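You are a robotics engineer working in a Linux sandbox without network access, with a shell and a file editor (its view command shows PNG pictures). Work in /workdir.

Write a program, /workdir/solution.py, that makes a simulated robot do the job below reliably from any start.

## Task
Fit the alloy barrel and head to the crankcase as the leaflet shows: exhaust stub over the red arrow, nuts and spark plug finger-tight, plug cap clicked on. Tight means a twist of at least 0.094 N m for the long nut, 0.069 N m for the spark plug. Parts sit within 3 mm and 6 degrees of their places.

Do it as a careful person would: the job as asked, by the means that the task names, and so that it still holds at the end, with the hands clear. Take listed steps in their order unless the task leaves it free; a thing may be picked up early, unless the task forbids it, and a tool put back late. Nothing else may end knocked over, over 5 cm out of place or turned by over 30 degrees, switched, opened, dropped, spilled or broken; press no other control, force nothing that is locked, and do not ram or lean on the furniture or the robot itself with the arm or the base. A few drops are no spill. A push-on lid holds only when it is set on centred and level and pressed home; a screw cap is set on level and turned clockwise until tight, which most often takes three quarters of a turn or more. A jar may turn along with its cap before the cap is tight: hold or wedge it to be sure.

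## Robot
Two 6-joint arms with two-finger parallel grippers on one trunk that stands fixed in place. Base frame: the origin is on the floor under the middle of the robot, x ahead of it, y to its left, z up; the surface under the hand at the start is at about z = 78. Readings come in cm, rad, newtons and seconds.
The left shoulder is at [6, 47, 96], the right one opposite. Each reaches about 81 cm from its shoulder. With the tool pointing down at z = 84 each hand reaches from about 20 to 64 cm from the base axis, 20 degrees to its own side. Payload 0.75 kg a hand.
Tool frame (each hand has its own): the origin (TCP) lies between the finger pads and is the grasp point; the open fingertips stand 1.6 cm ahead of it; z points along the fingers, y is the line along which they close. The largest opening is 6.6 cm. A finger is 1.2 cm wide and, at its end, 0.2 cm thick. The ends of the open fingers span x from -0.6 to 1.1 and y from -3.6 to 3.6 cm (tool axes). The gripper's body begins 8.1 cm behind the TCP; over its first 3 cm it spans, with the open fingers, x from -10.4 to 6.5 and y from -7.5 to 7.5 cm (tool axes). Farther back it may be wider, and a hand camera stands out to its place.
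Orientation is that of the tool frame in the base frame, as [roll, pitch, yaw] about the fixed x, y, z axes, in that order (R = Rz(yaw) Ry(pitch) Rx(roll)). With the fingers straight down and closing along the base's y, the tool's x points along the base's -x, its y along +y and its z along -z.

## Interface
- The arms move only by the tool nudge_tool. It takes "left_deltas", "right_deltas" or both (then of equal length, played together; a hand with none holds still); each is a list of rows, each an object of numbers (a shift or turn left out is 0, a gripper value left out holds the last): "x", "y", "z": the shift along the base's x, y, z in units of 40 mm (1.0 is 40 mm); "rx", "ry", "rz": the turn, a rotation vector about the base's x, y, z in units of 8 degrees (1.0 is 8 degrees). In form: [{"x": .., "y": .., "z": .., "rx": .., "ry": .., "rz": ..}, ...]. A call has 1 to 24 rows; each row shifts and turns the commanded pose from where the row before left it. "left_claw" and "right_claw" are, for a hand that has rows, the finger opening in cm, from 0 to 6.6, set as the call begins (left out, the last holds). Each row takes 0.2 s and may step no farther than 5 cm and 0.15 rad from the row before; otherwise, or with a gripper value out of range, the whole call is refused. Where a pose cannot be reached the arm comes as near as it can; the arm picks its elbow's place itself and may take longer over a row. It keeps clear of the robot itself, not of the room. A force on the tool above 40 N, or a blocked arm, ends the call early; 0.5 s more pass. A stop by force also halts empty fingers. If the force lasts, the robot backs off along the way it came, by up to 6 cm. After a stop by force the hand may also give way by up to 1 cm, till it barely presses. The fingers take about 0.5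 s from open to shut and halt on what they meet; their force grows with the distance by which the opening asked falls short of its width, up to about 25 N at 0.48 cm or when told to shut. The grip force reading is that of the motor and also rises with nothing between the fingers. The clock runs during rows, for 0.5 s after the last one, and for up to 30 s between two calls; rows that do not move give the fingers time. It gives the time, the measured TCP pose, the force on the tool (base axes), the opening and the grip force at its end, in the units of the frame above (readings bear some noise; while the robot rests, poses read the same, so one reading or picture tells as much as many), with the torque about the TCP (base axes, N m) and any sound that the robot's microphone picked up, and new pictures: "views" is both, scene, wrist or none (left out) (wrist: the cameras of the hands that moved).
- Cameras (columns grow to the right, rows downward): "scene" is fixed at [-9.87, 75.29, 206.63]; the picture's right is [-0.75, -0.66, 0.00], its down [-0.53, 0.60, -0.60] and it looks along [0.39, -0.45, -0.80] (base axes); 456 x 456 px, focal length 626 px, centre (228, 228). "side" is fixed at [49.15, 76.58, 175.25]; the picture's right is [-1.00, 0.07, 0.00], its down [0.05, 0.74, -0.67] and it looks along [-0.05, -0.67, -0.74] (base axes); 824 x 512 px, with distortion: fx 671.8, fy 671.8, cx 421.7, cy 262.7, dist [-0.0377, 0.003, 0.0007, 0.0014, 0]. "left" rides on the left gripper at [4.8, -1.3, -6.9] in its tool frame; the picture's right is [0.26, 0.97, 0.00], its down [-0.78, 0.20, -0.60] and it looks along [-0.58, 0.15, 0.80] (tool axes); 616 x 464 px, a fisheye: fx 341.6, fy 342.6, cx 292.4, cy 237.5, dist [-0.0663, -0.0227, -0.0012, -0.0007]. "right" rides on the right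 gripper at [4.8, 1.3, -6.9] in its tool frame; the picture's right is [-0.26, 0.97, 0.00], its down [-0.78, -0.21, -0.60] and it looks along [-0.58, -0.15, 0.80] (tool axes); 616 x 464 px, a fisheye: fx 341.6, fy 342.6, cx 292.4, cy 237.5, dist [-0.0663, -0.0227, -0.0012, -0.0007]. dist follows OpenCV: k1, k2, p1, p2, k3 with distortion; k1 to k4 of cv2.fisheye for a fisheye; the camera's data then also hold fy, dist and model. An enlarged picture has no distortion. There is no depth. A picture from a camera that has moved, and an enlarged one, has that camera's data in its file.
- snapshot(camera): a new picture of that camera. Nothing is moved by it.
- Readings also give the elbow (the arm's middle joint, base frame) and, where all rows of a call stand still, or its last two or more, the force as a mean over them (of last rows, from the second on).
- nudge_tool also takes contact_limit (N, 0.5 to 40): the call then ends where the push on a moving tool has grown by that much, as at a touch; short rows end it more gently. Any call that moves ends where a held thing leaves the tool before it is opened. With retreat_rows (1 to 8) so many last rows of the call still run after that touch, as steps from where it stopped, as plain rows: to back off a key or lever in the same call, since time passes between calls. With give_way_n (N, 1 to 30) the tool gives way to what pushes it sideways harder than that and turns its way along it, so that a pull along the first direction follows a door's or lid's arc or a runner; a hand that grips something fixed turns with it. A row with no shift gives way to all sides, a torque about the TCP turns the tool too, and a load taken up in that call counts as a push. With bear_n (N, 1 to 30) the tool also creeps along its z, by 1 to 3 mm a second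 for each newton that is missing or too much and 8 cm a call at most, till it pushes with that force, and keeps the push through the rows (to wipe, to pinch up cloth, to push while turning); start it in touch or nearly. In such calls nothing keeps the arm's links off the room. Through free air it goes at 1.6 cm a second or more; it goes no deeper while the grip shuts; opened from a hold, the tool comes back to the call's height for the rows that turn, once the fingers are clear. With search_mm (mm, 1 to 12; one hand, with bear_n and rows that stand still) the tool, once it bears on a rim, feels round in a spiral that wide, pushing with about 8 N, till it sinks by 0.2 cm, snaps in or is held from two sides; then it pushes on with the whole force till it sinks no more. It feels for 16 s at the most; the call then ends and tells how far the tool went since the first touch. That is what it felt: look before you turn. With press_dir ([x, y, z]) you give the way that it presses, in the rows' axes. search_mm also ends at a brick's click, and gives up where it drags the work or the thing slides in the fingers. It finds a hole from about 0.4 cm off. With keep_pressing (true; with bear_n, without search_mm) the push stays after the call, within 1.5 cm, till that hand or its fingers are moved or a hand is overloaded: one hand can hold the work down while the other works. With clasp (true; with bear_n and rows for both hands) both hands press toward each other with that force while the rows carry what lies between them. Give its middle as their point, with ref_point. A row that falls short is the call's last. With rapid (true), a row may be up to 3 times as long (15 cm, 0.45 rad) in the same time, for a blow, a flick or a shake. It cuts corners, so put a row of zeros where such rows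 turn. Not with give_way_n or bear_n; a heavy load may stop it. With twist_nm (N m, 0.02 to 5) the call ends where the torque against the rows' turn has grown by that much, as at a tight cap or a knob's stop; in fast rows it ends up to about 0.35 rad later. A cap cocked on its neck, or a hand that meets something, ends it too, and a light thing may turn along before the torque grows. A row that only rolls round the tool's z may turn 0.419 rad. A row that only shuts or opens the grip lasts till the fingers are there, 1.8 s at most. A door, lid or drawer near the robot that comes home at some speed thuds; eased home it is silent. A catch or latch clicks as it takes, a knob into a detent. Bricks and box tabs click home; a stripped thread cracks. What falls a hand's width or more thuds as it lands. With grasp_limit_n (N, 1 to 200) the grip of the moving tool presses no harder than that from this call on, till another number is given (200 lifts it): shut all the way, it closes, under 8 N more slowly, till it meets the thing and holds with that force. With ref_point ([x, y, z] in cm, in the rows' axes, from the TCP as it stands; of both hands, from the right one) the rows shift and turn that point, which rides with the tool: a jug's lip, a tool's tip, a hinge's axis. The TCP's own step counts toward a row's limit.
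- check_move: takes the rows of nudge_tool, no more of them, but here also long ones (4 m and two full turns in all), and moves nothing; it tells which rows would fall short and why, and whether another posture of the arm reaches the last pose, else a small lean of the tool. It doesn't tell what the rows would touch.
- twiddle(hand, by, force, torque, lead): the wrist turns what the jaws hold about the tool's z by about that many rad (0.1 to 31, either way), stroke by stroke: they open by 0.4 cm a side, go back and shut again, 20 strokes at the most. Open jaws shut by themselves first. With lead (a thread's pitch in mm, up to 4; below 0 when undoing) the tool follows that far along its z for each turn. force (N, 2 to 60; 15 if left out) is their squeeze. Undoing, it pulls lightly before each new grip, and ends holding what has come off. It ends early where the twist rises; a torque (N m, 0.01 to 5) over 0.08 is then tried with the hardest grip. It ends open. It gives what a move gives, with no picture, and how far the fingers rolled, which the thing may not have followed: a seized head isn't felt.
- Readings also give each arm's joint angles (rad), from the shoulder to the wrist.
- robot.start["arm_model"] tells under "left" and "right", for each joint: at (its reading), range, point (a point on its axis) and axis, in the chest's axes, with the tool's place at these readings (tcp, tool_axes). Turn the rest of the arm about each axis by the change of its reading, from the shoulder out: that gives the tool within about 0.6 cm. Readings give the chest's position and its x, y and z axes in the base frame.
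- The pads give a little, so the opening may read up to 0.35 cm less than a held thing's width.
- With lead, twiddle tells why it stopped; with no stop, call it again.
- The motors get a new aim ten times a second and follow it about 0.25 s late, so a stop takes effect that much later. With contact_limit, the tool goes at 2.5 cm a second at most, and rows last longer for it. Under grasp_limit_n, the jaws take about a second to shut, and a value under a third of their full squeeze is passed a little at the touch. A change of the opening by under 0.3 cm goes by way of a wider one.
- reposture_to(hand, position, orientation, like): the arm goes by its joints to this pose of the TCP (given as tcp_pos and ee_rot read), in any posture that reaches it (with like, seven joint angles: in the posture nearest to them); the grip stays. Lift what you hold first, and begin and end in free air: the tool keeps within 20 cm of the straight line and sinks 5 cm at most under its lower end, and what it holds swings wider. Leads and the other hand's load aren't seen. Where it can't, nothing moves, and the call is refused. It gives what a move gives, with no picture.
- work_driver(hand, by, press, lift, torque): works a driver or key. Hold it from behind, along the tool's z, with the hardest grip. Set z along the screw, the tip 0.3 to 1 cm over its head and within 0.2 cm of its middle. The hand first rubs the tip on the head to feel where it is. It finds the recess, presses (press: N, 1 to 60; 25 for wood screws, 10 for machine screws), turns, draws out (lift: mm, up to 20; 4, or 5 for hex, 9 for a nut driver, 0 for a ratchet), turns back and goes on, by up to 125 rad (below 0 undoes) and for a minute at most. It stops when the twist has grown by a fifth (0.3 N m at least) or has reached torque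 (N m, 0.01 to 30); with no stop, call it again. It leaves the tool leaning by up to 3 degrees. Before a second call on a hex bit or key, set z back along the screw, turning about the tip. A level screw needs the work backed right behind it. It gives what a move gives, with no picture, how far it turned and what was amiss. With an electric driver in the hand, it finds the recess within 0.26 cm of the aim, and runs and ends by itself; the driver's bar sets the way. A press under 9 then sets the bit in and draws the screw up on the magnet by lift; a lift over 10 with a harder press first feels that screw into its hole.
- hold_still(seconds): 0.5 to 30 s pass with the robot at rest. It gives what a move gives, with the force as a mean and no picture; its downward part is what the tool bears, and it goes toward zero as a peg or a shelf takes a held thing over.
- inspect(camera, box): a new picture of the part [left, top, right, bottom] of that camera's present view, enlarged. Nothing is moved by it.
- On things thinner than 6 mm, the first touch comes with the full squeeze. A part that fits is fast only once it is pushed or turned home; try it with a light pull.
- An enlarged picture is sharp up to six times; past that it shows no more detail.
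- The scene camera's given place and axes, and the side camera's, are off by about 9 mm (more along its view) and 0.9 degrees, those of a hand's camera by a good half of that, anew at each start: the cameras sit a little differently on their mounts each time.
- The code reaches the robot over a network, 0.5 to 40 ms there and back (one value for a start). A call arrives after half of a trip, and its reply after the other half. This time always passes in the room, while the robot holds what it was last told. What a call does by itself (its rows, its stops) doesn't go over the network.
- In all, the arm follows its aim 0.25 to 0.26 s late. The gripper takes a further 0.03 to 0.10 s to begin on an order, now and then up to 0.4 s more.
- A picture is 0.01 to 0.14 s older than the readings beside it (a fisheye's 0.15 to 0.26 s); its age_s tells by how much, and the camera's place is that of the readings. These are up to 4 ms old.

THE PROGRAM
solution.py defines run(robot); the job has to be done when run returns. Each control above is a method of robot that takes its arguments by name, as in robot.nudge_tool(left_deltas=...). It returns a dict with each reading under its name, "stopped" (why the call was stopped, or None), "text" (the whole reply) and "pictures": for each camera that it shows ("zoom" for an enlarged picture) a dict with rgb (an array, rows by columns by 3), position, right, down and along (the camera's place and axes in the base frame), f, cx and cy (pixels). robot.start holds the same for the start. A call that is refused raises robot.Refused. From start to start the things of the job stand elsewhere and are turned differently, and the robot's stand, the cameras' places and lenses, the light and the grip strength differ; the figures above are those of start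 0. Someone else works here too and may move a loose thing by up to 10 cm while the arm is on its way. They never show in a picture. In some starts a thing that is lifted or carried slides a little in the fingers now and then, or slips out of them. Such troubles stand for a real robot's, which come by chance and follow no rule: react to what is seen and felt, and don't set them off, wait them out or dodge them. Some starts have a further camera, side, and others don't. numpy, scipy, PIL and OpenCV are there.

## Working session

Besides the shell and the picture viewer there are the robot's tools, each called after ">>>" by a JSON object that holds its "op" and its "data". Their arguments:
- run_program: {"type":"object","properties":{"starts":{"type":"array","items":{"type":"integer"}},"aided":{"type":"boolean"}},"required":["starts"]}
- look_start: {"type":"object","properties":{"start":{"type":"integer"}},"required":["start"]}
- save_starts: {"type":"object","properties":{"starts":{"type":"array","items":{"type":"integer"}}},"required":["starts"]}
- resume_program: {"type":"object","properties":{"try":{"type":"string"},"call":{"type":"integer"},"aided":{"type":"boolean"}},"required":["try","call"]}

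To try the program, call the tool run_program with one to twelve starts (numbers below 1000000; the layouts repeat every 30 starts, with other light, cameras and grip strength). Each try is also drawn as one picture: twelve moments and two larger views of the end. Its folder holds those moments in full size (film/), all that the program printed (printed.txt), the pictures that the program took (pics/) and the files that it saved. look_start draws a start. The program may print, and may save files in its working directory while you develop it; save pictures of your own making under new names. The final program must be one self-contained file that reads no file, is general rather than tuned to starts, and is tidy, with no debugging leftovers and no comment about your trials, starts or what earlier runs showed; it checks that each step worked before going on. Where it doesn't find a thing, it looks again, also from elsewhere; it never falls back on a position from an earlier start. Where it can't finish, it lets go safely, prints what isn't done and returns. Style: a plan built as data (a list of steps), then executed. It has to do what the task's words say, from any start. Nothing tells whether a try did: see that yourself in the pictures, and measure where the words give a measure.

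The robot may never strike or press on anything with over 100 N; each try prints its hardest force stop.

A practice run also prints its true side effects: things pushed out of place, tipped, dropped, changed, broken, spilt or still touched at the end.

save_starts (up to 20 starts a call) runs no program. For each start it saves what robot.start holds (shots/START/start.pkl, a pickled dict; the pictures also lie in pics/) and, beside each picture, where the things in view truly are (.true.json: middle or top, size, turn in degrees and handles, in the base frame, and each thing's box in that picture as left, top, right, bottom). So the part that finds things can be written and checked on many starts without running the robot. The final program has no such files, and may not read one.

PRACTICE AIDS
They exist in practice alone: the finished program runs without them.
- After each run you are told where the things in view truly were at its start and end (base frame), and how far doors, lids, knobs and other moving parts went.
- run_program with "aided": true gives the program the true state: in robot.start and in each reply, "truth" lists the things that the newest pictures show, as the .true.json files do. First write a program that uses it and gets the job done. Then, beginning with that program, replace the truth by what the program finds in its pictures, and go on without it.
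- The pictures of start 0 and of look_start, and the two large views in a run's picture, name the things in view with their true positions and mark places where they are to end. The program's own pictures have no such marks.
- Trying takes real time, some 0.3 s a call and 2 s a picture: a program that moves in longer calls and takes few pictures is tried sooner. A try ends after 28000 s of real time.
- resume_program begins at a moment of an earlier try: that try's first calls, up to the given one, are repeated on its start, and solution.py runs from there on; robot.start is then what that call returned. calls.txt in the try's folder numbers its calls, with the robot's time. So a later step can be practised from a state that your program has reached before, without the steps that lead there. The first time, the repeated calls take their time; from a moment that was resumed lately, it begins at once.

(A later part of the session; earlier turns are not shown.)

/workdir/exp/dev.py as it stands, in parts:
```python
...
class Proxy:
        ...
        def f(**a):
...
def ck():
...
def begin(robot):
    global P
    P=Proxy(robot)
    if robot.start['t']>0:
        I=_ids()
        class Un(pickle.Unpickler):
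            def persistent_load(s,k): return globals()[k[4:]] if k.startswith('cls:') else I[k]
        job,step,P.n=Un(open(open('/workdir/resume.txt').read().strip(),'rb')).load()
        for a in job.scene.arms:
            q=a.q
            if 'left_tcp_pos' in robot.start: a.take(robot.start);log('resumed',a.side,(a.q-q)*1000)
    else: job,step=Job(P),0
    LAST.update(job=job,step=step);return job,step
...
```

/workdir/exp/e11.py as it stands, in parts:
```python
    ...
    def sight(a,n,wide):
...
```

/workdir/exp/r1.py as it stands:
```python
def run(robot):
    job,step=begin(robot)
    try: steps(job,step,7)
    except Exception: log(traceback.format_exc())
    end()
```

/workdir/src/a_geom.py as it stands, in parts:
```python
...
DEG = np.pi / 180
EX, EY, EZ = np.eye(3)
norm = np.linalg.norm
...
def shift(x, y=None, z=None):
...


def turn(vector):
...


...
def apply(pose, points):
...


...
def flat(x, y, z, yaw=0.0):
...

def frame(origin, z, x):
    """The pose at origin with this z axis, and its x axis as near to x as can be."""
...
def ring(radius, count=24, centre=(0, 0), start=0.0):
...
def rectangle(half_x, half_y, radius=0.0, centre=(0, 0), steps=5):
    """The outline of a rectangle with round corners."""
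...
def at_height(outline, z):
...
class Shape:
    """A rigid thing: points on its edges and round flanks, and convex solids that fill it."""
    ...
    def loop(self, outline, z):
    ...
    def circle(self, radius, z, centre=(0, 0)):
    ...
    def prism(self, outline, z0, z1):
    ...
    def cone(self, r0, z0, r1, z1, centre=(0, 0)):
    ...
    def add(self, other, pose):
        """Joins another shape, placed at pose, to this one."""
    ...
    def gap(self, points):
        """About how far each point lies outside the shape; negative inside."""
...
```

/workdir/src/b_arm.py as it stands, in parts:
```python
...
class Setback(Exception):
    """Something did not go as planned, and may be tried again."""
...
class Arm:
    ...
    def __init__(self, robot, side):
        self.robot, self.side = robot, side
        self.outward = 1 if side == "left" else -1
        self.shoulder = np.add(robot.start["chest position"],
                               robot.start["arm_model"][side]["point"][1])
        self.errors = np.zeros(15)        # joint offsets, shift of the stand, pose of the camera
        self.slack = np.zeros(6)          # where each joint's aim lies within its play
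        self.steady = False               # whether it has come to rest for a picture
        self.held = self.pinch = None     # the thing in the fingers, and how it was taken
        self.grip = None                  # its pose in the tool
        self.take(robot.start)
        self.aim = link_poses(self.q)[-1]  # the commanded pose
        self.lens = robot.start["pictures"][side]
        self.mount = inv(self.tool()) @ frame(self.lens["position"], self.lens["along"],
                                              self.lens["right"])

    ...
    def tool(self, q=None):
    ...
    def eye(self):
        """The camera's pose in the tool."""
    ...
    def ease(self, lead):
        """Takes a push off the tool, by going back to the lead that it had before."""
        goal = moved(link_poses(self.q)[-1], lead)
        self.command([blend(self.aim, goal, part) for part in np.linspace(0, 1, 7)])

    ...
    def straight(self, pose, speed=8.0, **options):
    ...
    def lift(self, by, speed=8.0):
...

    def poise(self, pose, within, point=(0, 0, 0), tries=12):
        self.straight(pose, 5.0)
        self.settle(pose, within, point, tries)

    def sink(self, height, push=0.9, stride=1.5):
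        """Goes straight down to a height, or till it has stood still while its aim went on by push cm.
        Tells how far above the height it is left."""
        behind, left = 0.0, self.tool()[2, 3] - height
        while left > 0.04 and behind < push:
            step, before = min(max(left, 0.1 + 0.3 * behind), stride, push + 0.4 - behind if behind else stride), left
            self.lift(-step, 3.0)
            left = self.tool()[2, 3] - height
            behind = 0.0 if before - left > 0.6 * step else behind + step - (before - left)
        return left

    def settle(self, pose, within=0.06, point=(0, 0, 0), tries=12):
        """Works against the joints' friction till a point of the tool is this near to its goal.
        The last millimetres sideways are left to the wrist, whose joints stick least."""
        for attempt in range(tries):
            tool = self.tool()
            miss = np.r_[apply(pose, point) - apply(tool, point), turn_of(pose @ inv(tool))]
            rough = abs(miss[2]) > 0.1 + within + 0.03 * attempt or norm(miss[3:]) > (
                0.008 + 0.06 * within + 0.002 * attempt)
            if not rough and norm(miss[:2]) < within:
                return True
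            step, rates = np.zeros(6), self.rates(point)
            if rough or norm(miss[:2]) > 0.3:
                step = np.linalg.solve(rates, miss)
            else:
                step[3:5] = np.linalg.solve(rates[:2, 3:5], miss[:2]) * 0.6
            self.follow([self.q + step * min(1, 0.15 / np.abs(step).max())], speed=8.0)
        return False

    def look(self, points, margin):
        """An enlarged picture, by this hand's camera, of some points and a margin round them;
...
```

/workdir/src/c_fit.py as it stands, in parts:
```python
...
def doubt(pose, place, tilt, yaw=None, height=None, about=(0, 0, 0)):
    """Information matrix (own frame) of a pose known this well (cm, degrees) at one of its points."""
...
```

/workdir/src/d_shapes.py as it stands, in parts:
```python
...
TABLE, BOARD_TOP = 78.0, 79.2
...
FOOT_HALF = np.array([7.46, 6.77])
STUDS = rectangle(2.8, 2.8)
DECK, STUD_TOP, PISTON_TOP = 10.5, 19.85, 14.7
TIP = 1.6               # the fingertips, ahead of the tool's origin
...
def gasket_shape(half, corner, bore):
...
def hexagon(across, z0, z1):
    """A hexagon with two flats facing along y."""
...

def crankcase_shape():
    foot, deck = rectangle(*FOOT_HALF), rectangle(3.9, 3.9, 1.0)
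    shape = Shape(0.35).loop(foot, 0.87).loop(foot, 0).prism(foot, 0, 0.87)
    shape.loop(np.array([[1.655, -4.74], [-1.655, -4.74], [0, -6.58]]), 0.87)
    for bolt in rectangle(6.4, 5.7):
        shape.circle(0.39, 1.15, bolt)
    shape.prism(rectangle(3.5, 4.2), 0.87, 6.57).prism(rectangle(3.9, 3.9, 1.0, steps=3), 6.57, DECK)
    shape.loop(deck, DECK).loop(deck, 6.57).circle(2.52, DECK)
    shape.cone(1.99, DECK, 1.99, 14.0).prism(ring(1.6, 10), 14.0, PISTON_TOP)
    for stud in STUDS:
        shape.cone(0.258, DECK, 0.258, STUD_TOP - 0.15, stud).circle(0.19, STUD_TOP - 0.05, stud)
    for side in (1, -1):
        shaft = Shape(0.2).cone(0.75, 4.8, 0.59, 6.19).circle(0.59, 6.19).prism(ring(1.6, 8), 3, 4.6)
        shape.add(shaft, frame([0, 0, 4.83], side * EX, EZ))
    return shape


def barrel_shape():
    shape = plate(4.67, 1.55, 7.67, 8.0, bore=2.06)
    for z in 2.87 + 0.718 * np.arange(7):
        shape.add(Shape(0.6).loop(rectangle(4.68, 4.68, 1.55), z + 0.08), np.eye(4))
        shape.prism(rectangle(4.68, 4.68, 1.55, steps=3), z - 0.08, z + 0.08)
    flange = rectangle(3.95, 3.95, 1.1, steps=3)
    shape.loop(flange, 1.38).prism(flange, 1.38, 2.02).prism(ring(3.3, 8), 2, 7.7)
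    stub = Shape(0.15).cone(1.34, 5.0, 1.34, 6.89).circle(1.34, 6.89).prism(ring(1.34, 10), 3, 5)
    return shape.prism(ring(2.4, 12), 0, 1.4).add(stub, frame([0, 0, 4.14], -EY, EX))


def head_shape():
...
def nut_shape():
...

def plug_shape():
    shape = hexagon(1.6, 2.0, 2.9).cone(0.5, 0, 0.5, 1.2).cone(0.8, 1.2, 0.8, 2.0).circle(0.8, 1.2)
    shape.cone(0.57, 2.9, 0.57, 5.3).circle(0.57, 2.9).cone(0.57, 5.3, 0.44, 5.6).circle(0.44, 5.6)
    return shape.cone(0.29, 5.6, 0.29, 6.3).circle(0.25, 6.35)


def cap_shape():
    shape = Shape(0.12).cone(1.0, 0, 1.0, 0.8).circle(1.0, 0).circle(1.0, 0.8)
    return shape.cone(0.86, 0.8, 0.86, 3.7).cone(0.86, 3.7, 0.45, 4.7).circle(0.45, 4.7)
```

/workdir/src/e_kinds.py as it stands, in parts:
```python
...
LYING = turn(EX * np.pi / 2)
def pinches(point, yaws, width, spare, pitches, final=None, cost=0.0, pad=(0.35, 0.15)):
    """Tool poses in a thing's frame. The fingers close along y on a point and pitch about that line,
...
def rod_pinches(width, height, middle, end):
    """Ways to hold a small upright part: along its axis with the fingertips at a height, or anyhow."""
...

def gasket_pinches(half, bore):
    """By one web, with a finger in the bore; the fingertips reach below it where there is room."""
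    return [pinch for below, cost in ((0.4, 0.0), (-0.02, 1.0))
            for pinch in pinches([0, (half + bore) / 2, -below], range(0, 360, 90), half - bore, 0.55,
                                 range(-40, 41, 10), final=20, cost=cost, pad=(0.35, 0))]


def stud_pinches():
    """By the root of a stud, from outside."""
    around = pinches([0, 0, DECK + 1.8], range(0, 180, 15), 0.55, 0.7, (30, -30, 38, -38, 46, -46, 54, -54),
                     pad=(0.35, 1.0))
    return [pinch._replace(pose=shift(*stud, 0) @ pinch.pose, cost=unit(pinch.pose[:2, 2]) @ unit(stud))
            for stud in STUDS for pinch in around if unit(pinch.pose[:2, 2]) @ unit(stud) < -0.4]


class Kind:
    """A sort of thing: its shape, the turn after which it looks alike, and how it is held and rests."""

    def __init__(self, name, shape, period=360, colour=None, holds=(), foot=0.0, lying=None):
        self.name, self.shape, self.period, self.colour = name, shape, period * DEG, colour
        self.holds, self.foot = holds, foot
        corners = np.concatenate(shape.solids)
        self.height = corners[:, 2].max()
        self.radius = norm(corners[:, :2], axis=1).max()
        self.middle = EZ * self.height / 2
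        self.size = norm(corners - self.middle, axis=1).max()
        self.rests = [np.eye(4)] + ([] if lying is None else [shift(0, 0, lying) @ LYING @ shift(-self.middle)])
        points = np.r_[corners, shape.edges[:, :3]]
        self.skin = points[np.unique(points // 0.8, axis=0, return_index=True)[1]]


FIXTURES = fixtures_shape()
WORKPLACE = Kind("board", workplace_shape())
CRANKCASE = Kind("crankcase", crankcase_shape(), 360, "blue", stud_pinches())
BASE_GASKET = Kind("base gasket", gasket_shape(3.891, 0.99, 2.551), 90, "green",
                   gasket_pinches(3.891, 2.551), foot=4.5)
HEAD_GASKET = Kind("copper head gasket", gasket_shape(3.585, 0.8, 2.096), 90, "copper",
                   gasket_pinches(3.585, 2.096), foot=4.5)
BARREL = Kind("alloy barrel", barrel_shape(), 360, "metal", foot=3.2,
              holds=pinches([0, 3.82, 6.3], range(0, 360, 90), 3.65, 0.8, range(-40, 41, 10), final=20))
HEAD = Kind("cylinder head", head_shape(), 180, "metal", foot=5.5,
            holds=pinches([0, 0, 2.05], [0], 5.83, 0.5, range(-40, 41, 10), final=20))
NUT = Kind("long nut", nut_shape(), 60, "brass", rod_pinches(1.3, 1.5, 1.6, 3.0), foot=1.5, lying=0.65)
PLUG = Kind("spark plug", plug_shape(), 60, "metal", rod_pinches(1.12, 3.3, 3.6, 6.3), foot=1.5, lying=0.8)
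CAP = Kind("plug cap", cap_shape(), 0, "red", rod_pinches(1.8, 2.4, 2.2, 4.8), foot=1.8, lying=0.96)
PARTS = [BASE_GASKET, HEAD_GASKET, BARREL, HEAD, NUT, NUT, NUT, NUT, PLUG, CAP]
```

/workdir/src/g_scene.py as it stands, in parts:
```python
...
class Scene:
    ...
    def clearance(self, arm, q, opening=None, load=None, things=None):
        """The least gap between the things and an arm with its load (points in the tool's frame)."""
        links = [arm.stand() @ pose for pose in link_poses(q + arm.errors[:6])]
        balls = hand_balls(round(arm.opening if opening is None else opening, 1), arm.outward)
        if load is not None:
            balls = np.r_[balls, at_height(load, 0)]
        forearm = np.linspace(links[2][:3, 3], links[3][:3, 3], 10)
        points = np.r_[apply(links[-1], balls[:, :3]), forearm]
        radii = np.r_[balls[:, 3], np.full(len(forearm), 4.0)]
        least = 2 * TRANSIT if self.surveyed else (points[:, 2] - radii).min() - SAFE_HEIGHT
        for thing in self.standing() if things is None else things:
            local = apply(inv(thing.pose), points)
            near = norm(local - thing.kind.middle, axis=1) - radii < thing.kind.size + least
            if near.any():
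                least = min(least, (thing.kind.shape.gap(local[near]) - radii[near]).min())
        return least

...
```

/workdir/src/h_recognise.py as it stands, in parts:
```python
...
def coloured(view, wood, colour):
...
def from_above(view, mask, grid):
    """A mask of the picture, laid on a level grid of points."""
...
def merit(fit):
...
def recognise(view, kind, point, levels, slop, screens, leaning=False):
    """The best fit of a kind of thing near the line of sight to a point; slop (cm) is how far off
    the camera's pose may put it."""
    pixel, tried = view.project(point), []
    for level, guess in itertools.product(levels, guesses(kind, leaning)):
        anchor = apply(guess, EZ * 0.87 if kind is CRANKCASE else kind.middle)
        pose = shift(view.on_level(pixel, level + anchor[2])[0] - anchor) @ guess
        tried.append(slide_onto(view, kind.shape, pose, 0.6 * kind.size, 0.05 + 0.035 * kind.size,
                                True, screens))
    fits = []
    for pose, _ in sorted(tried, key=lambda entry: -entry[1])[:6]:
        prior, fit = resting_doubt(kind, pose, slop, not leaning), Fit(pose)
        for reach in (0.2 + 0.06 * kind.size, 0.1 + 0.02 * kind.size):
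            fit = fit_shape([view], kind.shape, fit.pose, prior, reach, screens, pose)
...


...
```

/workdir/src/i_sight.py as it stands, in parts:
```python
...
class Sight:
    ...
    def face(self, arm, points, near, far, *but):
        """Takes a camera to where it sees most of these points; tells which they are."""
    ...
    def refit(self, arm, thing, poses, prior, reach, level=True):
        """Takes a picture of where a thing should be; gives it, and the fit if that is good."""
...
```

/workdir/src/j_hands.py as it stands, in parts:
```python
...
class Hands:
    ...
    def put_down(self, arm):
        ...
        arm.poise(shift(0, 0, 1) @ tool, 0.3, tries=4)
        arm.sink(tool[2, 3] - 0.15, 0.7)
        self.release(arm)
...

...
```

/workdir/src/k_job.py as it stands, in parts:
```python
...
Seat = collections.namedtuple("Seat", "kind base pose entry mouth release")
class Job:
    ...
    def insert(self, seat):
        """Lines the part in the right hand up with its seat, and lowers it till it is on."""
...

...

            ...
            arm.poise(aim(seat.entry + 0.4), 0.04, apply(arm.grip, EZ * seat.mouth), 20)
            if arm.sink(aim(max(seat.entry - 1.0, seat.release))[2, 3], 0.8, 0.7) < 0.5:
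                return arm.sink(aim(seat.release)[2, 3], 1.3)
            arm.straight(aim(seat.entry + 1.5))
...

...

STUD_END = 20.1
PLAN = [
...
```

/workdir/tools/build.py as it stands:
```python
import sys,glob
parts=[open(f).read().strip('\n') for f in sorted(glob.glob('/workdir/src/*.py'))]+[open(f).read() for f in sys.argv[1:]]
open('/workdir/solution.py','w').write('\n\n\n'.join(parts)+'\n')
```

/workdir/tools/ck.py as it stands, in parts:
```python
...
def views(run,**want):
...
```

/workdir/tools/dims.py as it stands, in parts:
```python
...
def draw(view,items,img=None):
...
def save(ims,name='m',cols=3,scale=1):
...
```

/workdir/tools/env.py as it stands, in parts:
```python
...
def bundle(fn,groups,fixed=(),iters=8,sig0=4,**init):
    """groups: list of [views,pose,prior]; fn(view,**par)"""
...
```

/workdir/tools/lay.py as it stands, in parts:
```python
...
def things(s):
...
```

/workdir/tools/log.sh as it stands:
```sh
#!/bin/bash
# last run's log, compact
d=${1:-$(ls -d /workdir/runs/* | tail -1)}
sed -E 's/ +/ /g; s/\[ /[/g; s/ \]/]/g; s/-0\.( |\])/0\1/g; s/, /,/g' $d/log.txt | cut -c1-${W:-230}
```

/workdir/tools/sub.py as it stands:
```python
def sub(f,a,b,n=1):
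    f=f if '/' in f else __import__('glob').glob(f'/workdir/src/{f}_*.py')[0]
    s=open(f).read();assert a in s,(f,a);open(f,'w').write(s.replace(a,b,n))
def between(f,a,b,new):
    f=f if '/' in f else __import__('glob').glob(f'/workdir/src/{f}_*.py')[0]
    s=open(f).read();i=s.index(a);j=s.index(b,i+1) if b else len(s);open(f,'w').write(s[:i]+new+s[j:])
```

>>> {"op": "resume_program", "data": {"try": "016_start152", "call": 174, "aided": true}}

```text
start 152: the program ran to its end; ended at 375 s after 94 calls; force stops 2, the hardest at 47 N; side effects: te head is still touched; picture: runs/022_start152/film.png
truly, at the start (base frame, cm): crankcase middle [56.3, -11.2, 89.1], turned 93.0 degrees; base gasket middle [36.2, 11.5, 80.1], turned -84.0 degrees; alloy barrel middle [56.7, -27.3, 83.2], turned 92.0 degrees; copper head gasket middle [50.0, 11.0, 80.0], turned -98.0 degrees; cylinder head middle [32.3, -22.7, 80.7], turned 158.0 degrees; long nut middle [54.5, 27.9, 79.5], turned 27.0 degrees; long nut middle [28.7, -0.5, 79.5], turned 78.0 degrees; long nut middle [50.1, 19.5, 80.7], turned 16.0 degrees; long nut middle [44.7, -8.9, 80.7], turned -1.0 degrees; spark plug middle [40.2, 27.6, 81.2], turned 57.0 degrees; plug cap middle [33.5, 27.8, 80.5], turned -50.0 degrees; engine parts board middle [44.0, -6.0, 79.3], turned -90.0 degrees; engine leaflet middle [68.4, 21.8, 91.3], turned -89.0 degrees
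truly, at the end (base frame, cm): crankcase middle [48.8, -25.5, 89.2], turned 108.0 degrees; base gasket middle [36.1, 11.3, 80.1], turned -84.0 degrees; alloy barrel middle [50.6, -68.3, 82.0], turned 140.0 degrees; copper head gasket middle [49.9, 10.7, 80.0], turned -98.0 degrees; cylinder head middle [32.2, -22.8, 80.7], turned 157.0 degrees; long nut middle [54.5, 27.9, 79.5], turned 27.0 degrees; long nut middle [28.7, -0.5, 79.5], turned 78.0 degrees; long nut middle [50.0, 19.2, 80.7], turned 16.0 degrees; long nut middle [39.3, -9.3, 80.7], turned -61.0 degrees; spark plug middle [40.2, 27.6, 81.2], turned 57.0 degrees; plug cap middle [33.5, 27.8, 80.5], turned -50.0 degrees; engine parts board middle [43.8, -6.3, 79.3], turned -90.0 degrees
truly, parts that move: vice jaw slides from 0 (shut) to 80 (open) mm: 0 at the start, 0 to 0 on the way, 0 at the end; vice screw bar turns from 0 (shut) to 200 (open) degrees: 0 at the start, 0 to 0 on the way, 0 at the end
```

```bash
cd /workdir && tools/log.sh
```

```text
[174 249s] resumed right [0.14 0.31 0.41 -0.12 -0.18 -0.42]
[174 249s] resumed left [-2.19 -6.52 5.21 2.38 -0.87 -1.91]
[174 249s] STEP 2 draw the crankcase within reach
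[174 249s] PICK right long nut [45.02 -9.07 80.72] y59.3 t0.3 lean 15 final False
[179 260s] refit r long nut m0.91 n161 d [0.07 0.04 -0.1] [0.6 0. 0.2] [45.09 -9.03 80.62] y59.5 t0.8 | true [44.7,-8.9,80.7] y-1.0 t0 z[79.2,82.2] 
[182 263s] settle True 2 [-0.02 -0.01 -0.07] [0 0.4 -0.4]
[184 265s] sink left 0.03 moved [-0.01 0.02 -2.03] [0.2 -0.1 0.1] F [0.2 1.2 2.6]
[185 266s] closed 1.42 of 1.3
[188 269s] grip r long nut m0.97 n145 d [-0.01 -0.1 -0.15] [0.4 -1. 0.3] [45.01 -9.02 83.7] y59.4 t0.6 | true [44.6,-8.9,83.8] y-1.0 t1 z[82.3,85.3] w1.42
[191 272s] grip r long nut m0.95 n143 d [-0.03 0. 0.05] [-0.2 0.3 0.1] [40. -8.91 84.61] y0.1 t1.7 | true [39.6,-8.8,84.7] y-60.0 t2 z[83.2,86.2] w1.42
[192 273s] settle True 0 [0.01 -0.08 0.23] [-0.1 -0.2 -0.2]
[194 275s] sink left 0.04 moved [-0.01 -0.01 -1.34] [0. 0. 0.] F [4.4 5.1 10.2]
[194 275s] RELEASE long nut [39.91 -9.15 80.57] y-0.2 t0.2 w 1.42 F [4.4 5.1 10.2]
[198 280s] refit r long nut m0.98 n173 d [-0.02 -0.11 -0.05] [0.5 -0.3 -1.1] [39.88 -9.16 80.63] y-1.1 t0.6 | true [39.5,-9.1,80.7] y-61.0 t0 z[79.2,82.2] 
[198 280s] PICK right crankcase [56.68 -11.37 88.98] y93.5 t1.7 lean 29 final False
[202 286s] refit r crankcase m0.91 n378 d [0.03 -0.08 0.06] [-0.1 0.1 0] [56.71 -11.45 89.03] y93.5 t1.9 | true [56.3,-11.2,89.1] y93.0 t2 z[78.8,99.3] 
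[203 287s] settle True 0 [-0.11 0.05 -0.15] [-0.1 0 0.1]
[210 296s] sink left -0.06 moved [-0.17 -0.28 -8.53] [0.8 -0.5 -0.3] F [0.5 1. 3.6]
[211 297s] closed 0.52 of 0.55
[222 311s] RELEASE crankcase [55.58 -19.53 88.96] y97.3 t2.7 w 0.55 F [-3.3 -1.5 -0.2]
[226 316s] refit r crankcase m0.90 n412 d [0.9 -0.36 -0.08] [-0.3 2.1 -10.4] [55.31 -19.25 89.02] y106.7 t2.1 | true [55.0,-19.0,89.1] y107.0 t2 z[78.8,99.4] 
[226 316s] PICK right crankcase [55.31 -19.25 89.02] y106.7 t2.1 lean 28 final False
[229 320s] refit r crankcase m0.88 n375 d [0.03 0 0.01] [-0.1 -0.1 0.] [55.34 -19.25 89.03] y106.7 t2.0 | true [55.0,-19.0,89.1] y107.0 t2 z[78.8,99.4] 
[231 322s] settle True 1 [-0.11 0 -0.14] [-0.1 0.3 -0.1]
[238 330s] sink left -0.07 moved [0.04 -0.08 -8.59] [0.1 -0.5 0.3] F [0.1 -0.1 2.7]
[239 332s] closed 0.54 of 0.55
[250 345s] RELEASE crankcase [48.79 -25.7 89.1] y108.1 t3.0 w 0.54 F [-0.2 0.6 -2.2]
[254 350s] refit r crankcase m0.93 n413 d [-0.57 0.58 -0.12] [-0.1 0 14.9] [49.09 -25.67 89.13] y108.5 t0.1 | true [48.8,-25.5,89.2] y108.0 t0 z[79.2,99.3] 
[254 350s] PICK right cylinder head [32.33 -22.89 80.49] y158.0 t0.6 lean 1 final True
[258 358s] refit r cylinder head m0.93 n426 d [-0.05 -0.07 0.04] [0.8 0.3 -0.3] [32.28 -22.96 80.53] y157.7 t0.2 | true [32.0,-22.9,80.7] y158.0 t0 z[79.2,82.2] 
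[259 360s] settle True 0 [-0.11 -0.01 0.11] [-0.1 -0.1 0.3]
[261 362s] nudge_tool {} right joints allow a turn about the tool's z of: [5.061,-1.047]|stops so far: 1,the hardest at 47 N|stopped in row 2 (right hand): the force on the tool passed its limit at 47 N (the readings are from afte
[261 362s] SETBACK the right arm was stopped: stopped in row 2 (right hand): the force on the tool passed its limit at 47 N (the readings are from after the stop); the commanded pose is now the measured one
[261 362s] PICK right cylinder head [32.28 -22.96 80.67] y157.7 t0.0 lean 0 final True
[265 371s] refit r cylinder head m0.94 n419 d [-0.01 0.01 -0.11] [0.1 0.2 -0.3] [32.27 -22.95 80.56] y157.4 t0.2 | true [32.0,-22.9,80.7] y157.0 t0 z[79.2,82.2] 
[266 373s] settle True 0 [0.1 0.01 0.14] [-0.4 0.2 0.1]
[268 375s] nudge_tool {} right joints allow a turn about the tool's z of: [1.92,-4.189]|stops so far: 2,the hardest at 47 N|stopped in row 2 (right hand): the force on the tool passed its limit at 44 N (the readings are from after
[268 375s] SETBACK the right arm was stopped: stopped in row 2 (right hand): the force on the tool passed its limit at 44 N (the readings are from after the stop); the commanded pose is now the measured one
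[268 375s] cpu 9
```

```bash
cd /workdir && PYTHONPATH=tools python3 - <<'E'
from sub import *
sub('e','pinches([0, 0, 2.05], [0], 5.83','pinches([0, 0, 2.05], [90], 5.83')
sub('d','DECK, STUD_TOP, PISTON_TOP = 10.5, 19.85, 14.7','PLATE_TOP, DECK, STUD_TOP = 1.09, 10.72, 20.1')
between('d','def crankcase_shape','def barrel_shape','''def crankcase_shape():
    foot, deck = rectangle(*FOOT_HALF), rectangle(3.9, 3.9, 1.0)
    shape = Shape(0.35).loop(foot, PLATE_TOP).loop(foot, 0.22).prism(foot, 0.22, PLATE_TOP)
    shape.loop(np.array([[1.655, -4.74], [-1.655, -4.74], [0, -6.58]]), PLATE_TOP)
    for bolt in rectangle(6.4, 5.7):
        shape.circle(0.39, 1.37, bolt)
    shape.prism(rectangle(3.5, 4.2), PLATE_TOP, 6.79).prism(rectangle(3.9, 3.9, 1.0, steps=3), 6.79, DECK)
    shape.loop(deck, DECK).loop(deck, 6.79).circle(2.52, DECK)
    shape.cone(1.99, DECK, 1.99, 14.2).prism(ring(1.6, 10), 14.2, 14.9)
    for stud in STUDS:
        shape.cone(0.258, DECK, 0.258, STUD_TOP - 0.18, stud).circle(0.19, STUD_TOP - 0.08, stud)
    for side in (1, -1):
        shaft = Shape(0.2).cone(0.75, 4.8, 0.59, 6.19).circle(0.59, 6.19).prism(ring(1.6, 8), 3, 4.8)
        shape.add(shaft, frame([0, 0, 5.05], side * EX, EZ))
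    return shape


''')
sub('h','EZ * 0.87 if','EZ * PLATE_TOP if')
between('b','    def poise(','    def settle(','''    def poise(self, pose, within, point=(0, 0, 0), tries=12):
        """Comes down to a pose, noting what force the joints' friction feigns, and settles there."""
        self.straight(pose, 5.0)
        self.drag = self.force[2]
        self.settle(pose, within, point, tries)

    def sink(self, height, push=7.0):
        """Goes straight down to a height, or till something holds it up with this force (N), which
        it then takes off again. Tells how far above the height it is left."""
        left, lead = self.tool()[2, 3] - height, self.lead()
        for _ in range(30):
            if left < 0.04:
                break
            step, before = np.clip(max(min(left, 0.6), left / 3), 0.15, 1.2), left
            self.lift(-step, 3.0)
            left = self.tool()[2, 3] - height
            if self.force[2] < self.drag + 3:
                lead = self.lead()
            elif self.force[2] > self.drag + push * (1 if before - left < 0.5 * step else 1.6):
                break
        self.pushed = self.force[2] - self.drag
        if self.pushed > 4:
            self.ease(lead)
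        return left

''')
sub('b','''        self.steady = False               # whether''','''        self.drag = self.pushed = 0.0     # the upward force in a free descent, and beyond that at its end
        self.steady = False               # whether''')
sub('b','for part in np.linspace(0, 1, 7)])','for part in np.linspace(0, 1, 4)])')
sub('j','arm.sink(tool[2, 3] - 0.15, 0.7)','arm.sink(tool[2, 3] - 0.15, 5.0)')
sub('k','[2, 3], 0.8, 0.7) < 0.5','[2, 3]) < 0.5')
sub('k','[2, 3], 1.3)','[2, 3], 12.0)')
between('k','STUD_END = ',None,'''ON_BARREL = DECK + 6.72
ON_HEAD = ON_BARREL + 1.25
PLAN = [
    ("learn the errors of the arms", Job.calibrate),
    ("find the parts", Job.survey),
    ("draw the crankcase within reach", Job.draw_near),
    ("fit the base gasket", Job.slide_on, Seat(BASE_GASKET, CRANKCASE, shift(0, 0, DECK), STUD_TOP - DECK, 0, 5.8)),
    ("fit the barrel", Job.slide_on, Seat(BARREL, CRANKCASE, shift(0, 0, DECK - 1.28), STUD_TOP - DECK - 0.1, 1.38, 0)),
    ("fit the head gasket", Job.slide_on, Seat(HEAD_GASKET, CRANKCASE, shift(0, 0, ON_BARREL), STUD_TOP - ON_BARREL, 0, 0.8)),
    ("fit the head", Job.slide_on, Seat(HEAD, CRANKCASE, shift(0, 0, ON_BARREL + 0.1), STUD_TOP - ON_BARREL - 0.1, 0, 0)),
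    *[("screw on a long nut", Job.slide_on, Seat(NUT, CRANKCASE, shift(*stud, ON_HEAD), STUD_TOP - ON_HEAD, 0, 1.0))
      for stud in STUDS[[0, 2, 1, 3]]],
    ("screw in the spark plug", Job.slide_on, Seat(PLUG, HEAD, shift(0, 0, 0.584), 1.2, 0, 0.8)),
    ("click the plug cap on", Job.slide_on, Seat(CAP, PLUG, shift(0, 0, 3.2), 3.15, 0, 0)),
]
''')
E
cat tools/dims.py | sed -n 1,99p | grep -n "def \|plug\|cap" | head -30; cat > /tmp/t2.py <<'E'
exec(open('/workdir/tools/ck.py').read())
V=[v for r in ('013_start152','013_start155','013_start179') for k in ('plug cap','spark plug') for v in views('/workdir/runs/'+r,kind=k) if float(v.z['tag'].split()[-2])>.55]
print(len(V));save([draw(v,[({'plug cap':CAP,'spark plug':PLUG}[v.z['kind']].shape,v.z['fit'][0])]) for v in V[:9]],cols=3,scale=.8)
E
python3 /tmp/t2.py
```

```text
5:def campose(z):
7:def draw(view,items,img=None):
13:def save(ims,name='m',cols=3,scale=1):
18:def gasket(half=4.853,rc=1.0,bore=2.7,hole=.45,t=.1):
22:def head(half=5.653,rc=1.9,t=1.0,hole=.43,rb=1.1,zb=1.7,rh=.55,top=3.0,ft=.15,y1=1.4,y2=2.8,y3=4.9,a0=1.6,b0=5.1,a1=1.6,b1=5.1,b2=1.5,b3=3.6):
31:def barrel(h0=5.25,rc=1.6,bore=2.05,hole=.43,pitch=.7,h1=5.35,h2=5.45,h3=5.55,h4=5.65,h5=5.55,h6=5.45,h7=5.35,h8=5.25,ft=.25,rs=1.3,zs=3.0,ls=6.95,z1=6.3,hb=4.85,rcb=1.0):
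40:def case(px=7.5,py=6.8,pt=1.0,dh=4.6,drc=1.2,dz=10.4,dz0=7.4,well=2.55,pr=2.0,pz=14.0,sr=.3,sz=20.1,ax=1.3,ay0=4.5,ay1=6.3,bx=6.3,by=5.6,br=.48,bz=1.3,cz=4.5,cl=6.8,cr0=.9,cr1=.7):
50:def bundle(fn,views,poses,free=None,fixed=(),iters=6,sig0=3,**init):
75:def initfit(v,sh,po,reach=3,n=12,spread=3,grain=.25,r2=.5):
84:def btop(h0=4.69,rc=1.6,bore=2.05,hole=.39):
91:def truepose(t):
17
```

View /workdir/pics/m.png

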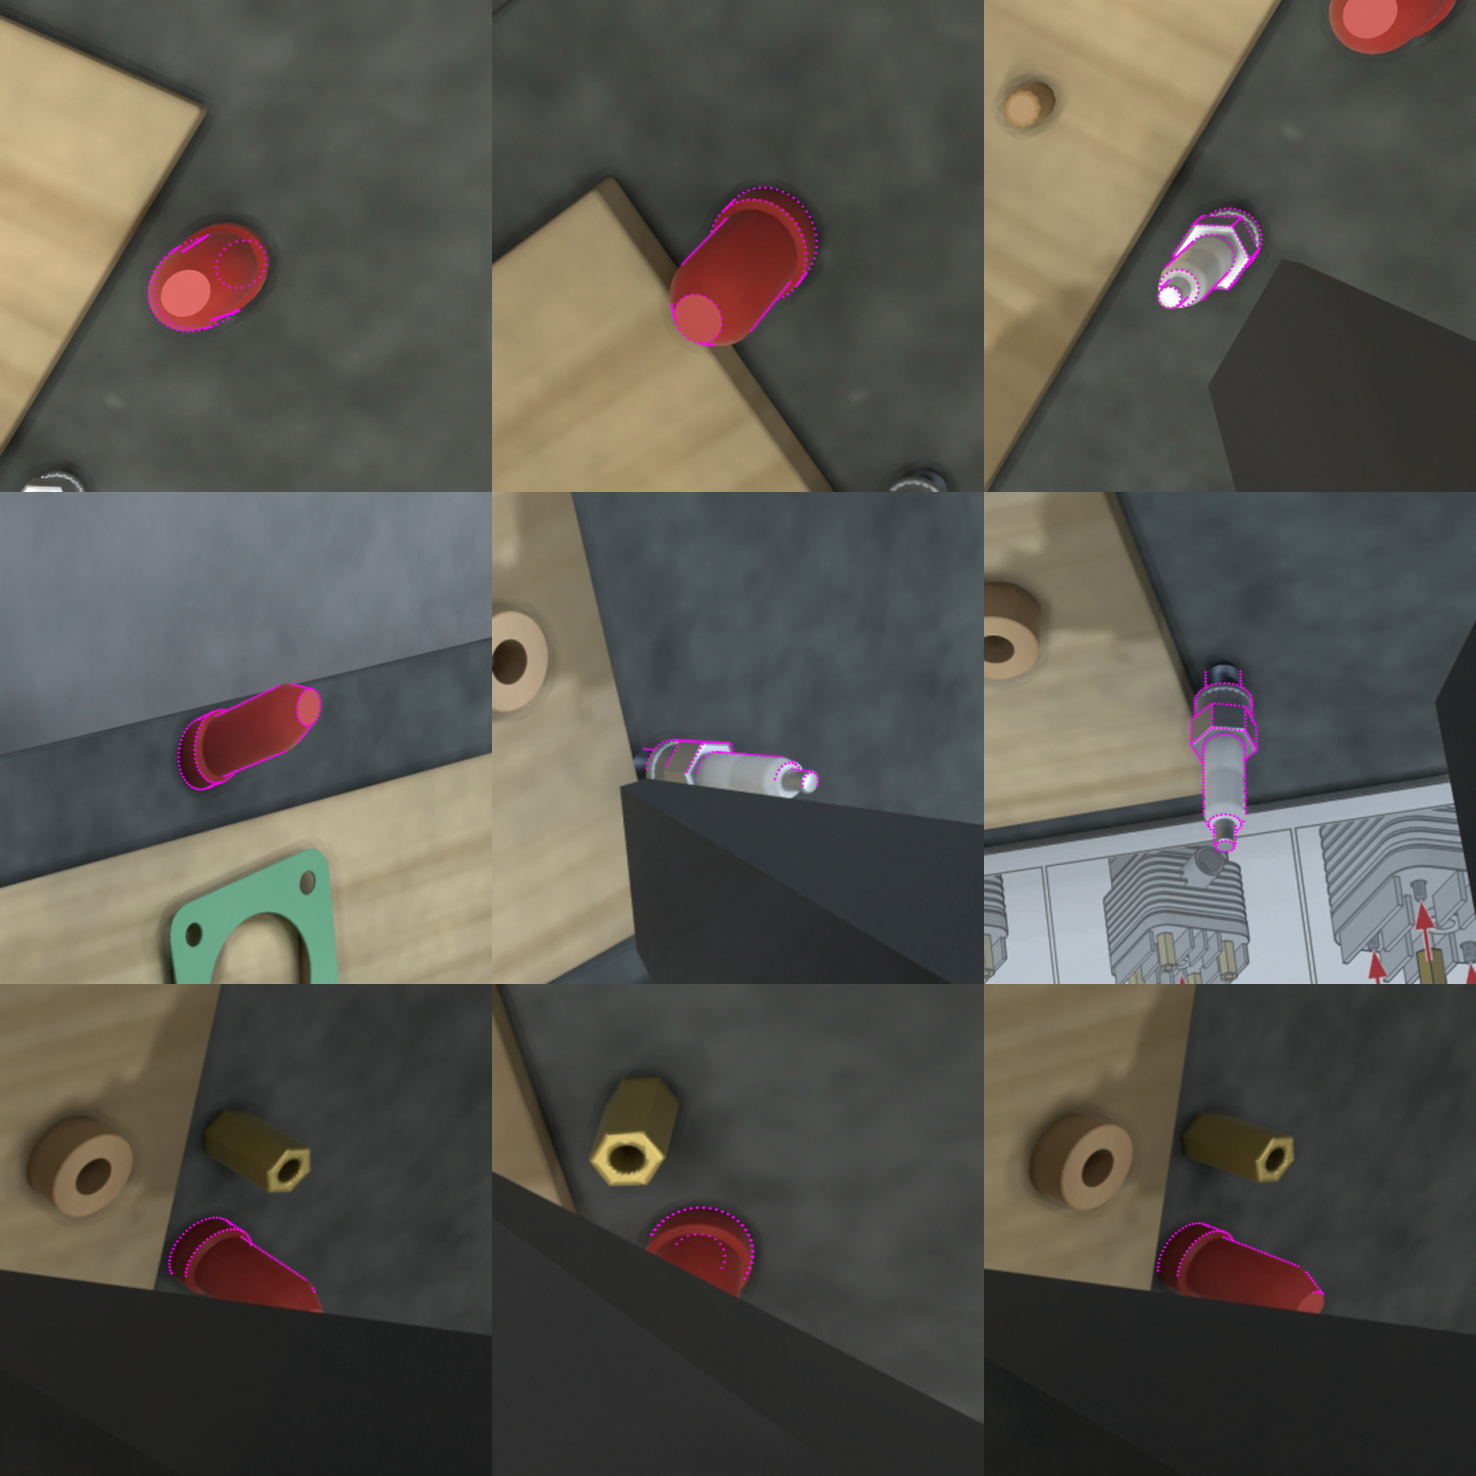

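```bash
cd /workdir && export OMP_NUM_THREADS=1 OPENBLAS_NUM_THREADS=1; python3 - <<'E'
import sys;sys.path.insert(0,'tools')
from lay import things
for t in things(0): print(t['name'],t['size'],t['foot_top_z'],{k:v for k,v in t.items() if k not in('name','size','foot_top_z','centre','yaw','tilt','box')})
E
cat > exp/dims2.py <<'E'
exec(open('/workdir/tools/ck.py').read())
def cap(v,r0=1.07,z1=.85,r1=.93,z2=1.05,z3=3.95,rt=.5,zt=4.95,z0=0.02):
    s=Shape(.12).cone(r0,z0,r0,z1).circle(r0,z0).circle(r0,z1).cone(r0,z1,r1,z2).circle(r1,z2)
    return s.cone(r1,z2,r1,z3).cone(r1,z3,rt,zt).circle(rt,zt)
def plug(v,rs=.49,z0=.05,z1=1.2,rc=.8,z2=1.87,z3=2.77,af=1.6,r=.57,z4=5.3,r5=.44,z5=5.6,rt=.29,z6=6.3,r7=.25,z7=6.38):
    s=hexagon(af,z2,z3).cone(rs,z0,rs,z1).circle(rs,z0).cone(rc,z1,rc,z2).circle(rc,z1)
    s.cone(r,z3,r,z4).circle(r,z3).cone(r,z4,r5,z5).circle(r5,z5)
    return s.cone(rt,z5,rt,z6).circle(r7,z7)
ims=[]
for name,fn,h in (('plug cap',cap,2.5),('spark plug',plug,3.2)):
    G=[]
    for r in sys.argv[1:]:
        for v in views('/workdir/runs/'+r,kind=name):
            t=[t for t in v.z['truth'] if t['name']==name]
            if not t or t[0].get('tilt',0)>30: continue
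            if v.z.get('held'): po=v.z['fit'][0];pr=doubt(po,.03,2,8,.2)
            else:
                if r<'014': v.pose=shift(0,0,.12)@v.pose
                po=flat(*t[0]['centre'][:2],t[0]['foot_top_z'][0],t[0]['yaw']*DEG);pr=doubt(po,1,.1,20,.05)
                K=Kind(name,fn(v));f=max([refit(v,K,[po@turn(EZ*a*DEG)],pr,1.0,[]) for a in (0,15,30,45)],key=merit);po=f.pose
                if merit(f)<.55: continue
            G.append([[v],po,pr])
    print(len(G));par,d=bundle(fn,G)
    ims+=[draw(g[0][0],[(fn(None,**par),g[1])]) for g in G[-3:]]
save(ims,scale=.8)
E
python3 exp/dims2.py 013_start152 013_start155 013_start179
```

```text
alloy barrel [11.3, 12.6, 8.0] [79.2, 87.2] {}
base gasket [9.7, 9.7, 0.1] [80.0, 80.1] {}
copper head gasket [9.1, 9.1, 0.1] [80.0, 80.1] {}
crankcase [15.0, 13.6, 20.1] [79.2, 99.3] {}
cylinder head [11.3, 11.3, 3.0] [79.2, 82.2] {}
engine parts board [63.0, 27.0, 2.6] [78.0, 80.6] {}
long nut [1.3, 1.5, 3.0] [78.0, 81.0] {}
long nut [1.3, 1.5, 3.0] [77.7, 79.6] {}
long nut [1.3, 1.5, 3.0] [79.2, 82.2] {}
long nut [1.3, 1.5, 3.0] [78.0, 81.0] {}
parts scale [17.0, 22.0, 1.8] [78.0, 79.8] {}
9
cap r0=1.096, z1=0.881(±0.08), r1=0.947, z2=1.104(±0.08), z3=3.999(±0.08), rt=0.501, zt=4.964(±0.07), z0=0.085(±0.08) match 0.83
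12
plug rs=0.490, z0=0.292(±0.07), z1=1.430(±0.07), rc=0.780, z2=1.627(±0.07), z3=2.958(±0.07), af=1.573, r=0.556, z4=5.327(±0.07), r5=0.456, z5=5.801(±0.06), rt=0.271, z6=6.300(±0.18), r7=0.247, z7=6.473(±0.06) match 0.71Traceback (most recent call last):
  File "<stdin>", line 3, in <module>
KeyError: 'size'
```

```bash
cd /workdir
PYTHONPATH=tools python3 - <<'E'
from sub import *
between('d','def plug_shape',None,'''def plug_shape():
    shape = hexagon(1.6, 1.87, 2.85).cone(0.49, 0, 0.49, 1.25).cone(0.79, 1.25, 0.79, 1.87).circle(0.79, 1.25)
    shape.cone(0.56, 2.85, 0.56, 5.3).circle(0.56, 2.85).cone(0.56, 5.3, 0.45, 5.7).circle(0.45, 5.7)
    return shape.cone(0.28, 5.7, 0.28, 6.3).circle(0.25, 6.38)


def cap_shape():
    shape = Shape(0.12).cone(1.1, 0, 1.1, 0.85).circle(1.1, 0.02).circle(1.1, 0.85)
    shape.cone(1.1, 0.85, 0.95, 1.1).circle(0.95, 1.1).cone(0.95, 1.1, 0.95, 4.0)
    return shape.cone(0.95, 4.0, 0.5, 4.97).circle(0.5, 4.97)
''')
between('e','def gasket_pinches','def stud_pinches','''def gasket_pinches(rim, bore):
    """By one web, with a finger in the bore; the fingertips reach below it where there is room."""
    return [pinch for below, cost in ((0.4, 0.0), (-0.02, 1.0))
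            for pinch in pinches([0, (rim + bore) / 2, -below], range(0, 360, 90), rim - bore, 0.55,
                                 range(-40, 41, 10), final=20, cost=cost, pad=(0.35, 0))]


''')
between('e','class Kind:','FIXTURES =','''class Kind:
    """A sort of thing: its shape, the turn after which it looks alike, and how it is held and rests.
    Its bulk is what fingers meet: the shape, and a disc (radius, bottom, top) where it has a rim."""

    def __init__(self, name, shape, period=360, colour=None, holds=(), foot=0.0, lying=None, rim=None):
        self.name, self.shape, self.period, self.colour = name, shape, period * DEG, colour
        self.holds, self.foot = holds, foot
        self.bulk = Shape(1.0).add(shape, np.eye(4))
        if rim:
            self.bulk.prism(ring(rim[0] + 0.1, 20), *rim[1:])
        corners = np.concatenate(shape.solids)
        self.height = corners[:, 2].max()
        self.radius = norm(corners[:, :2], axis=1).max()
        self.middle = EZ * self.height / 2
        self.size = norm(corners - self.middle, axis=1).max()
        self.rests = [np.eye(4)] + ([] if lying is None else [shift(0, 0, lying) @ LYING @ shift(-self.middle)])
        points = np.concatenate(self.bulk.solids + [shape.edges[:, :3]])
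        self.skin = points[np.unique(points // 0.8, axis=0, return_index=True)[1]]


''')
between('e','BASE_GASKET = ','PARTS = ','''BASE_GASKET = Kind("base gasket", gasket_shape(3.891, 0.99, 2.551), 90, "green",
                   gasket_pinches(4.85, 2.55), foot=4.9, rim=(4.85, 0, 0.1))
HEAD_GASKET = Kind("copper head gasket", gasket_shape(3.585, 0.8, 2.096), 90, "copper",
                   gasket_pinches(4.55, 2.1), foot=4.6, rim=(4.55, 0, 0.1))
BARREL = Kind("alloy barrel", barrel_shape(), 360, "metal", foot=3.2, rim=(5.65, 1.4, 8.0),
              holds=pinches([0, 3.82, 6.3], range(0, 360, 90), 3.65, 0.8, range(-40, 41, 10), final=20))
HEAD = Kind("cylinder head", head_shape(), 180, "metal", foot=5.7, rim=(5.65, 0, 1.15),
            holds=pinches([0, 0, 2.05], [90], 5.83, 0.5, range(-40, 41, 10), final=20))
NUT = Kind("long nut", nut_shape(), 60, "brass", rod_pinches(1.4, 1.5, 1.6, 3.0), foot=1.5, lying=0.65)
PLUG = Kind("spark plug", plug_shape(), 60, "metal", rod_pinches(1.12, 3.3, 3.6, 6.3), foot=1.5, lying=0.8)
CAP = Kind("plug cap", cap_shape(), 0, "red", rod_pinches(1.9, 2.4, 2.2, 5.0), foot=1.8, lying=1.0)
''')
sub('g','(thing.kind.shape.gap(','(thing.kind.bulk.gap(')
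sub('g','thing.kind.size + least','thing.kind.size + least + 0.3')
sub('exp/dev.py',"        for a in job.scene.arms:\n","        if os.path.exists('/workdir/fix.py'): exec(open('/workdir/fix.py').read(),globals(),dict(job=job))\n        for a in job.scene.arms:\n")
E
cat > fix.py <<'E'
if not hasattr(job,'fixed'):
    job.fixed=True
    job.right.errors[8]+=0.12
    for k,p in enumerate(job.sight.calibration.places): job.sight.calibration.places[k]=shift(0,0,.12)@p
    for k in job.sight.calibration.levels:
        if job.sight.calibration.levels[k]==BOARD_TOP: job.sight.calibration.levels[k]+=.2
    for t in job.scene.parts:
        if t.kind is CAP: t.pose=flat(33.7,27.6,78)
E
python3 tools/build.py exp/dev.py exp/r1.py; echo /workdir/runs/022_start152/ck_0254.pkl > resume.txt
```

```text
(no output)
```

>>> {"op": "resume_program", "data": {"try": "022_start152", "call": 254, "aided": true}}

```text
start 152: the program ran to its end; ended at 436 s after 65 calls; force stops 0; side effects: none; picture: runs/023_start152/film.png
truly, at the start (base frame, cm): crankcase middle [56.3, -11.2, 89.1], turned 93.0 degrees; base gasket middle [36.2, 11.5, 80.1], turned -84.0 degrees; alloy barrel middle [56.7, -27.3, 83.2], turned 92.0 degrees; copper head gasket middle [50.0, 11.0, 80.0], turned -98.0 degrees; cylinder head middle [32.3, -22.7, 80.7], turned 158.0 degrees; long nut middle [54.5, 27.9, 79.5], turned 27.0 degrees; long nut middle [28.7, -0.5, 79.5], turned 78.0 degrees; long nut middle [50.1, 19.5, 80.7], turned 16.0 degrees; long nut middle [44.7, -8.9, 80.7], turned -1.0 degrees; spark plug middle [40.2, 27.6, 81.2], turned 57.0 degrees; plug cap middle [33.5, 27.8, 80.5], turned -50.0 degrees; engine parts board middle [44.0, -6.0, 79.3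], turned -90.0 degrees; engine leaflet middle [68.4, 21.8, 91.3], turned -89.0 degrees
truly, at the end (base frame, cm): crankcase middle [47.6, -26.8, 89.2], turned 100.0 degrees; base gasket middle [36.1, 11.3, 80.1], turned -84.0 degrees; alloy barrel middle [50.6, -68.3, 82.0], turned 140.0 degrees; copper head gasket middle [49.9, 10.7, 80.0], turned -98.0 degrees; cylinder head middle [47.4, -51.0, 79.5], turned 80.0 degrees; long nut middle [54.5, 27.9, 79.5], turned 27.0 degrees; long nut middle [28.7, -0.5, 79.5], turned 78.0 degrees; long nut middle [50.0, 19.2, 80.7], turned 16.0 degrees; long nut middle [39.3, -9.3, 80.7], turned -61.0 degrees; spark plug middle [40.2, 27.6, 81.2], turned 57.0 degrees; plug cap middle [33.5, 27.8, 80.5], turned -50.0 degrees; vice jaw middle [26.9, -69.0, 85.0], slid to 0.0 (shut 0.0, open 8.0); vice screw bar middle [19.5, -69.0, 82.6], turned to 0.0 degrees (shut 0.0, open 200.0)
truly, parts that move: vice jaw slides from 0 (shut) to 80 (open) mm: 0 at the start, 0 to 0 on the way, 0 at the end; vice screw bar turns from 0 (shut) to 200 (open) degrees: 0 at the start, 0 to 0 on the way, 0 at the end
```

```bash
cd /workdir && tools/log.sh
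```

```text
[254 350s] resumed right [-0.01 -0.11 0.13 0.08 -0.33 -0.05]
[254 350s] resumed left [-0.78 -4.21 0.58 0.12 -0.24 0.13]
[254 350s] STEP 2 draw the crankcase within reach
[254 350s] PICK right cylinder head [32.33 -22.89 80.49] y158.0 t0.6 lean 1 final True
[258 356s] refit r cylinder head m0.94 n410 d [-0.06 -0.1 0.21] [0.4 0.1 -0.4] [32.27 -22.99 80.7] y157.6 t0.2 | true [32.0,-22.9,80.7] y158.0 t0 z[79.2,82.2] 
[259 358s] settle True 0 [-0.01 0.01 0.1] [0.2 0 0.2]
[262 361s] sink left -0.03 moved [0.1 0.08 -1.74] [0. 0. -0.1] F [0.7 0. 2.7]
[266 364s] settle True 4 [0.02 0.04 -0.12] [0. 0.3 -0.1]
[267 365s] closed 5.88 of 5.83
[270 368s] grip r cylinder head m0.91 n336 d [-0.07 -0.04 -0.09] [0.3 -0.1 0.1] [32.3 -23.03 84.46] y157.6 t0.3 | true [32.0,-23.0,84.5] y158.0 t0 z[83.0,86.0] w5.88
[273 374s] grip r cylinder head m0.92 n337 d [0 0.01 0.02] [-0.2 0 -0.1] [46.97 -50.63 82.62] y80.2 t0.7 | true [46.8,-50.5,82.7] y80.0 t1 z[81.1,84.2] w5.88
[274 375s] settle True 0 [0.14 -0.03 0.07] [0. -0.4 0]
[278 379s] sink left 0.15 moved [0. -0.04 -1.08] [0 -0.2 -0.1] F [1.2 0. 6.7]
[278 379s] RELEASE cylinder head [47.48 -51.14 79.44] y79.9 t0.6 w 5.87 F [1.2 0. 6.7]
[282 383s] refit r cylinder head m0.97 n410 d [0.18 -0.04 -0.01] [-0.2 0.3 -0.1] [47.5 -51.11 79.45] y79.9 t0.3 | true [47.4,-51.0,79.5] y80.0 t0 z[78.0,81.0] 
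[282 383s] PICK right crankcase [49.09 -25.67 89.16] y108.5 t0.0 lean 30 final False
[286 390s] refit r crankcase m0.92 n400 d [-0.01 -0.02 -0.03] [-0.1 -0.1 -0.2] [49.08 -25.69 89.13] y108.3 t0.2 | true [48.8,-25.5,89.2] y108.0 t0 z[79.2,99.3] 
[287 391s] settle True 0 [0.01 -0.02 0.02] [0.1 -0.1 0]
[297 403s] sink left -0.09 moved [-0.05 0.16 -8.8] [0.1 -0.1 -0.2] F [1. -0.8 2.9]
[298 404s] closed 0.54 of 0.55
[302 409s] RELEASE crankcase [47.3 -26.72 89.16] y108.9 t0.7 w 0.54 F [-1. -0.5 1.5]
[306 414s] refit r crankcase m0.94 n441 d [0.26 -0.06 -0.04] [-0.1 -0.1 -3.8] [47.88 -26.95 89.16] y100.1 t0.2 | true [47.6,-26.8,89.2] y100.0 t0 z[79.2,99.3] 
[313 424s] SETBACK the red arrow is not to be seen
[319 436s] SETBACK the red arrow is not to be seen
[319 436s] cpu 5
```

```bash
cd /workdir && PYTHONPATH=tools python3 - <<'E'
from sub import *
between('i','        for side in (-1, 1) * 3:','        raise Setback("the red arrow','''        for side in (-1, 1) * 3:
            patch = apply(engine.pose, at_height(ring(0.3, 8, (0, 5.35 * side)), PLATE_TOP + 0.25))
            view = arm.look(patch, 3) if self.face(arm, patch, 28, 42).all() else None
            for colour, arrow_side in (("red", side), ("blue", -side)) if view else ():
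                if from_above(view, coloured(view, self.woods[arm], colour), patch[None]).mean() > 0.7:
                    engine.pose = engine.pose @ turn(EZ * np.pi * (arrow_side > 0))
                    return
''')
E
python3 tools/build.py exp/dev.py exp/r1.py; echo /workdir/runs/023_start152/ck_0282.pkl > resume.txt
```

```text
(no output)
```

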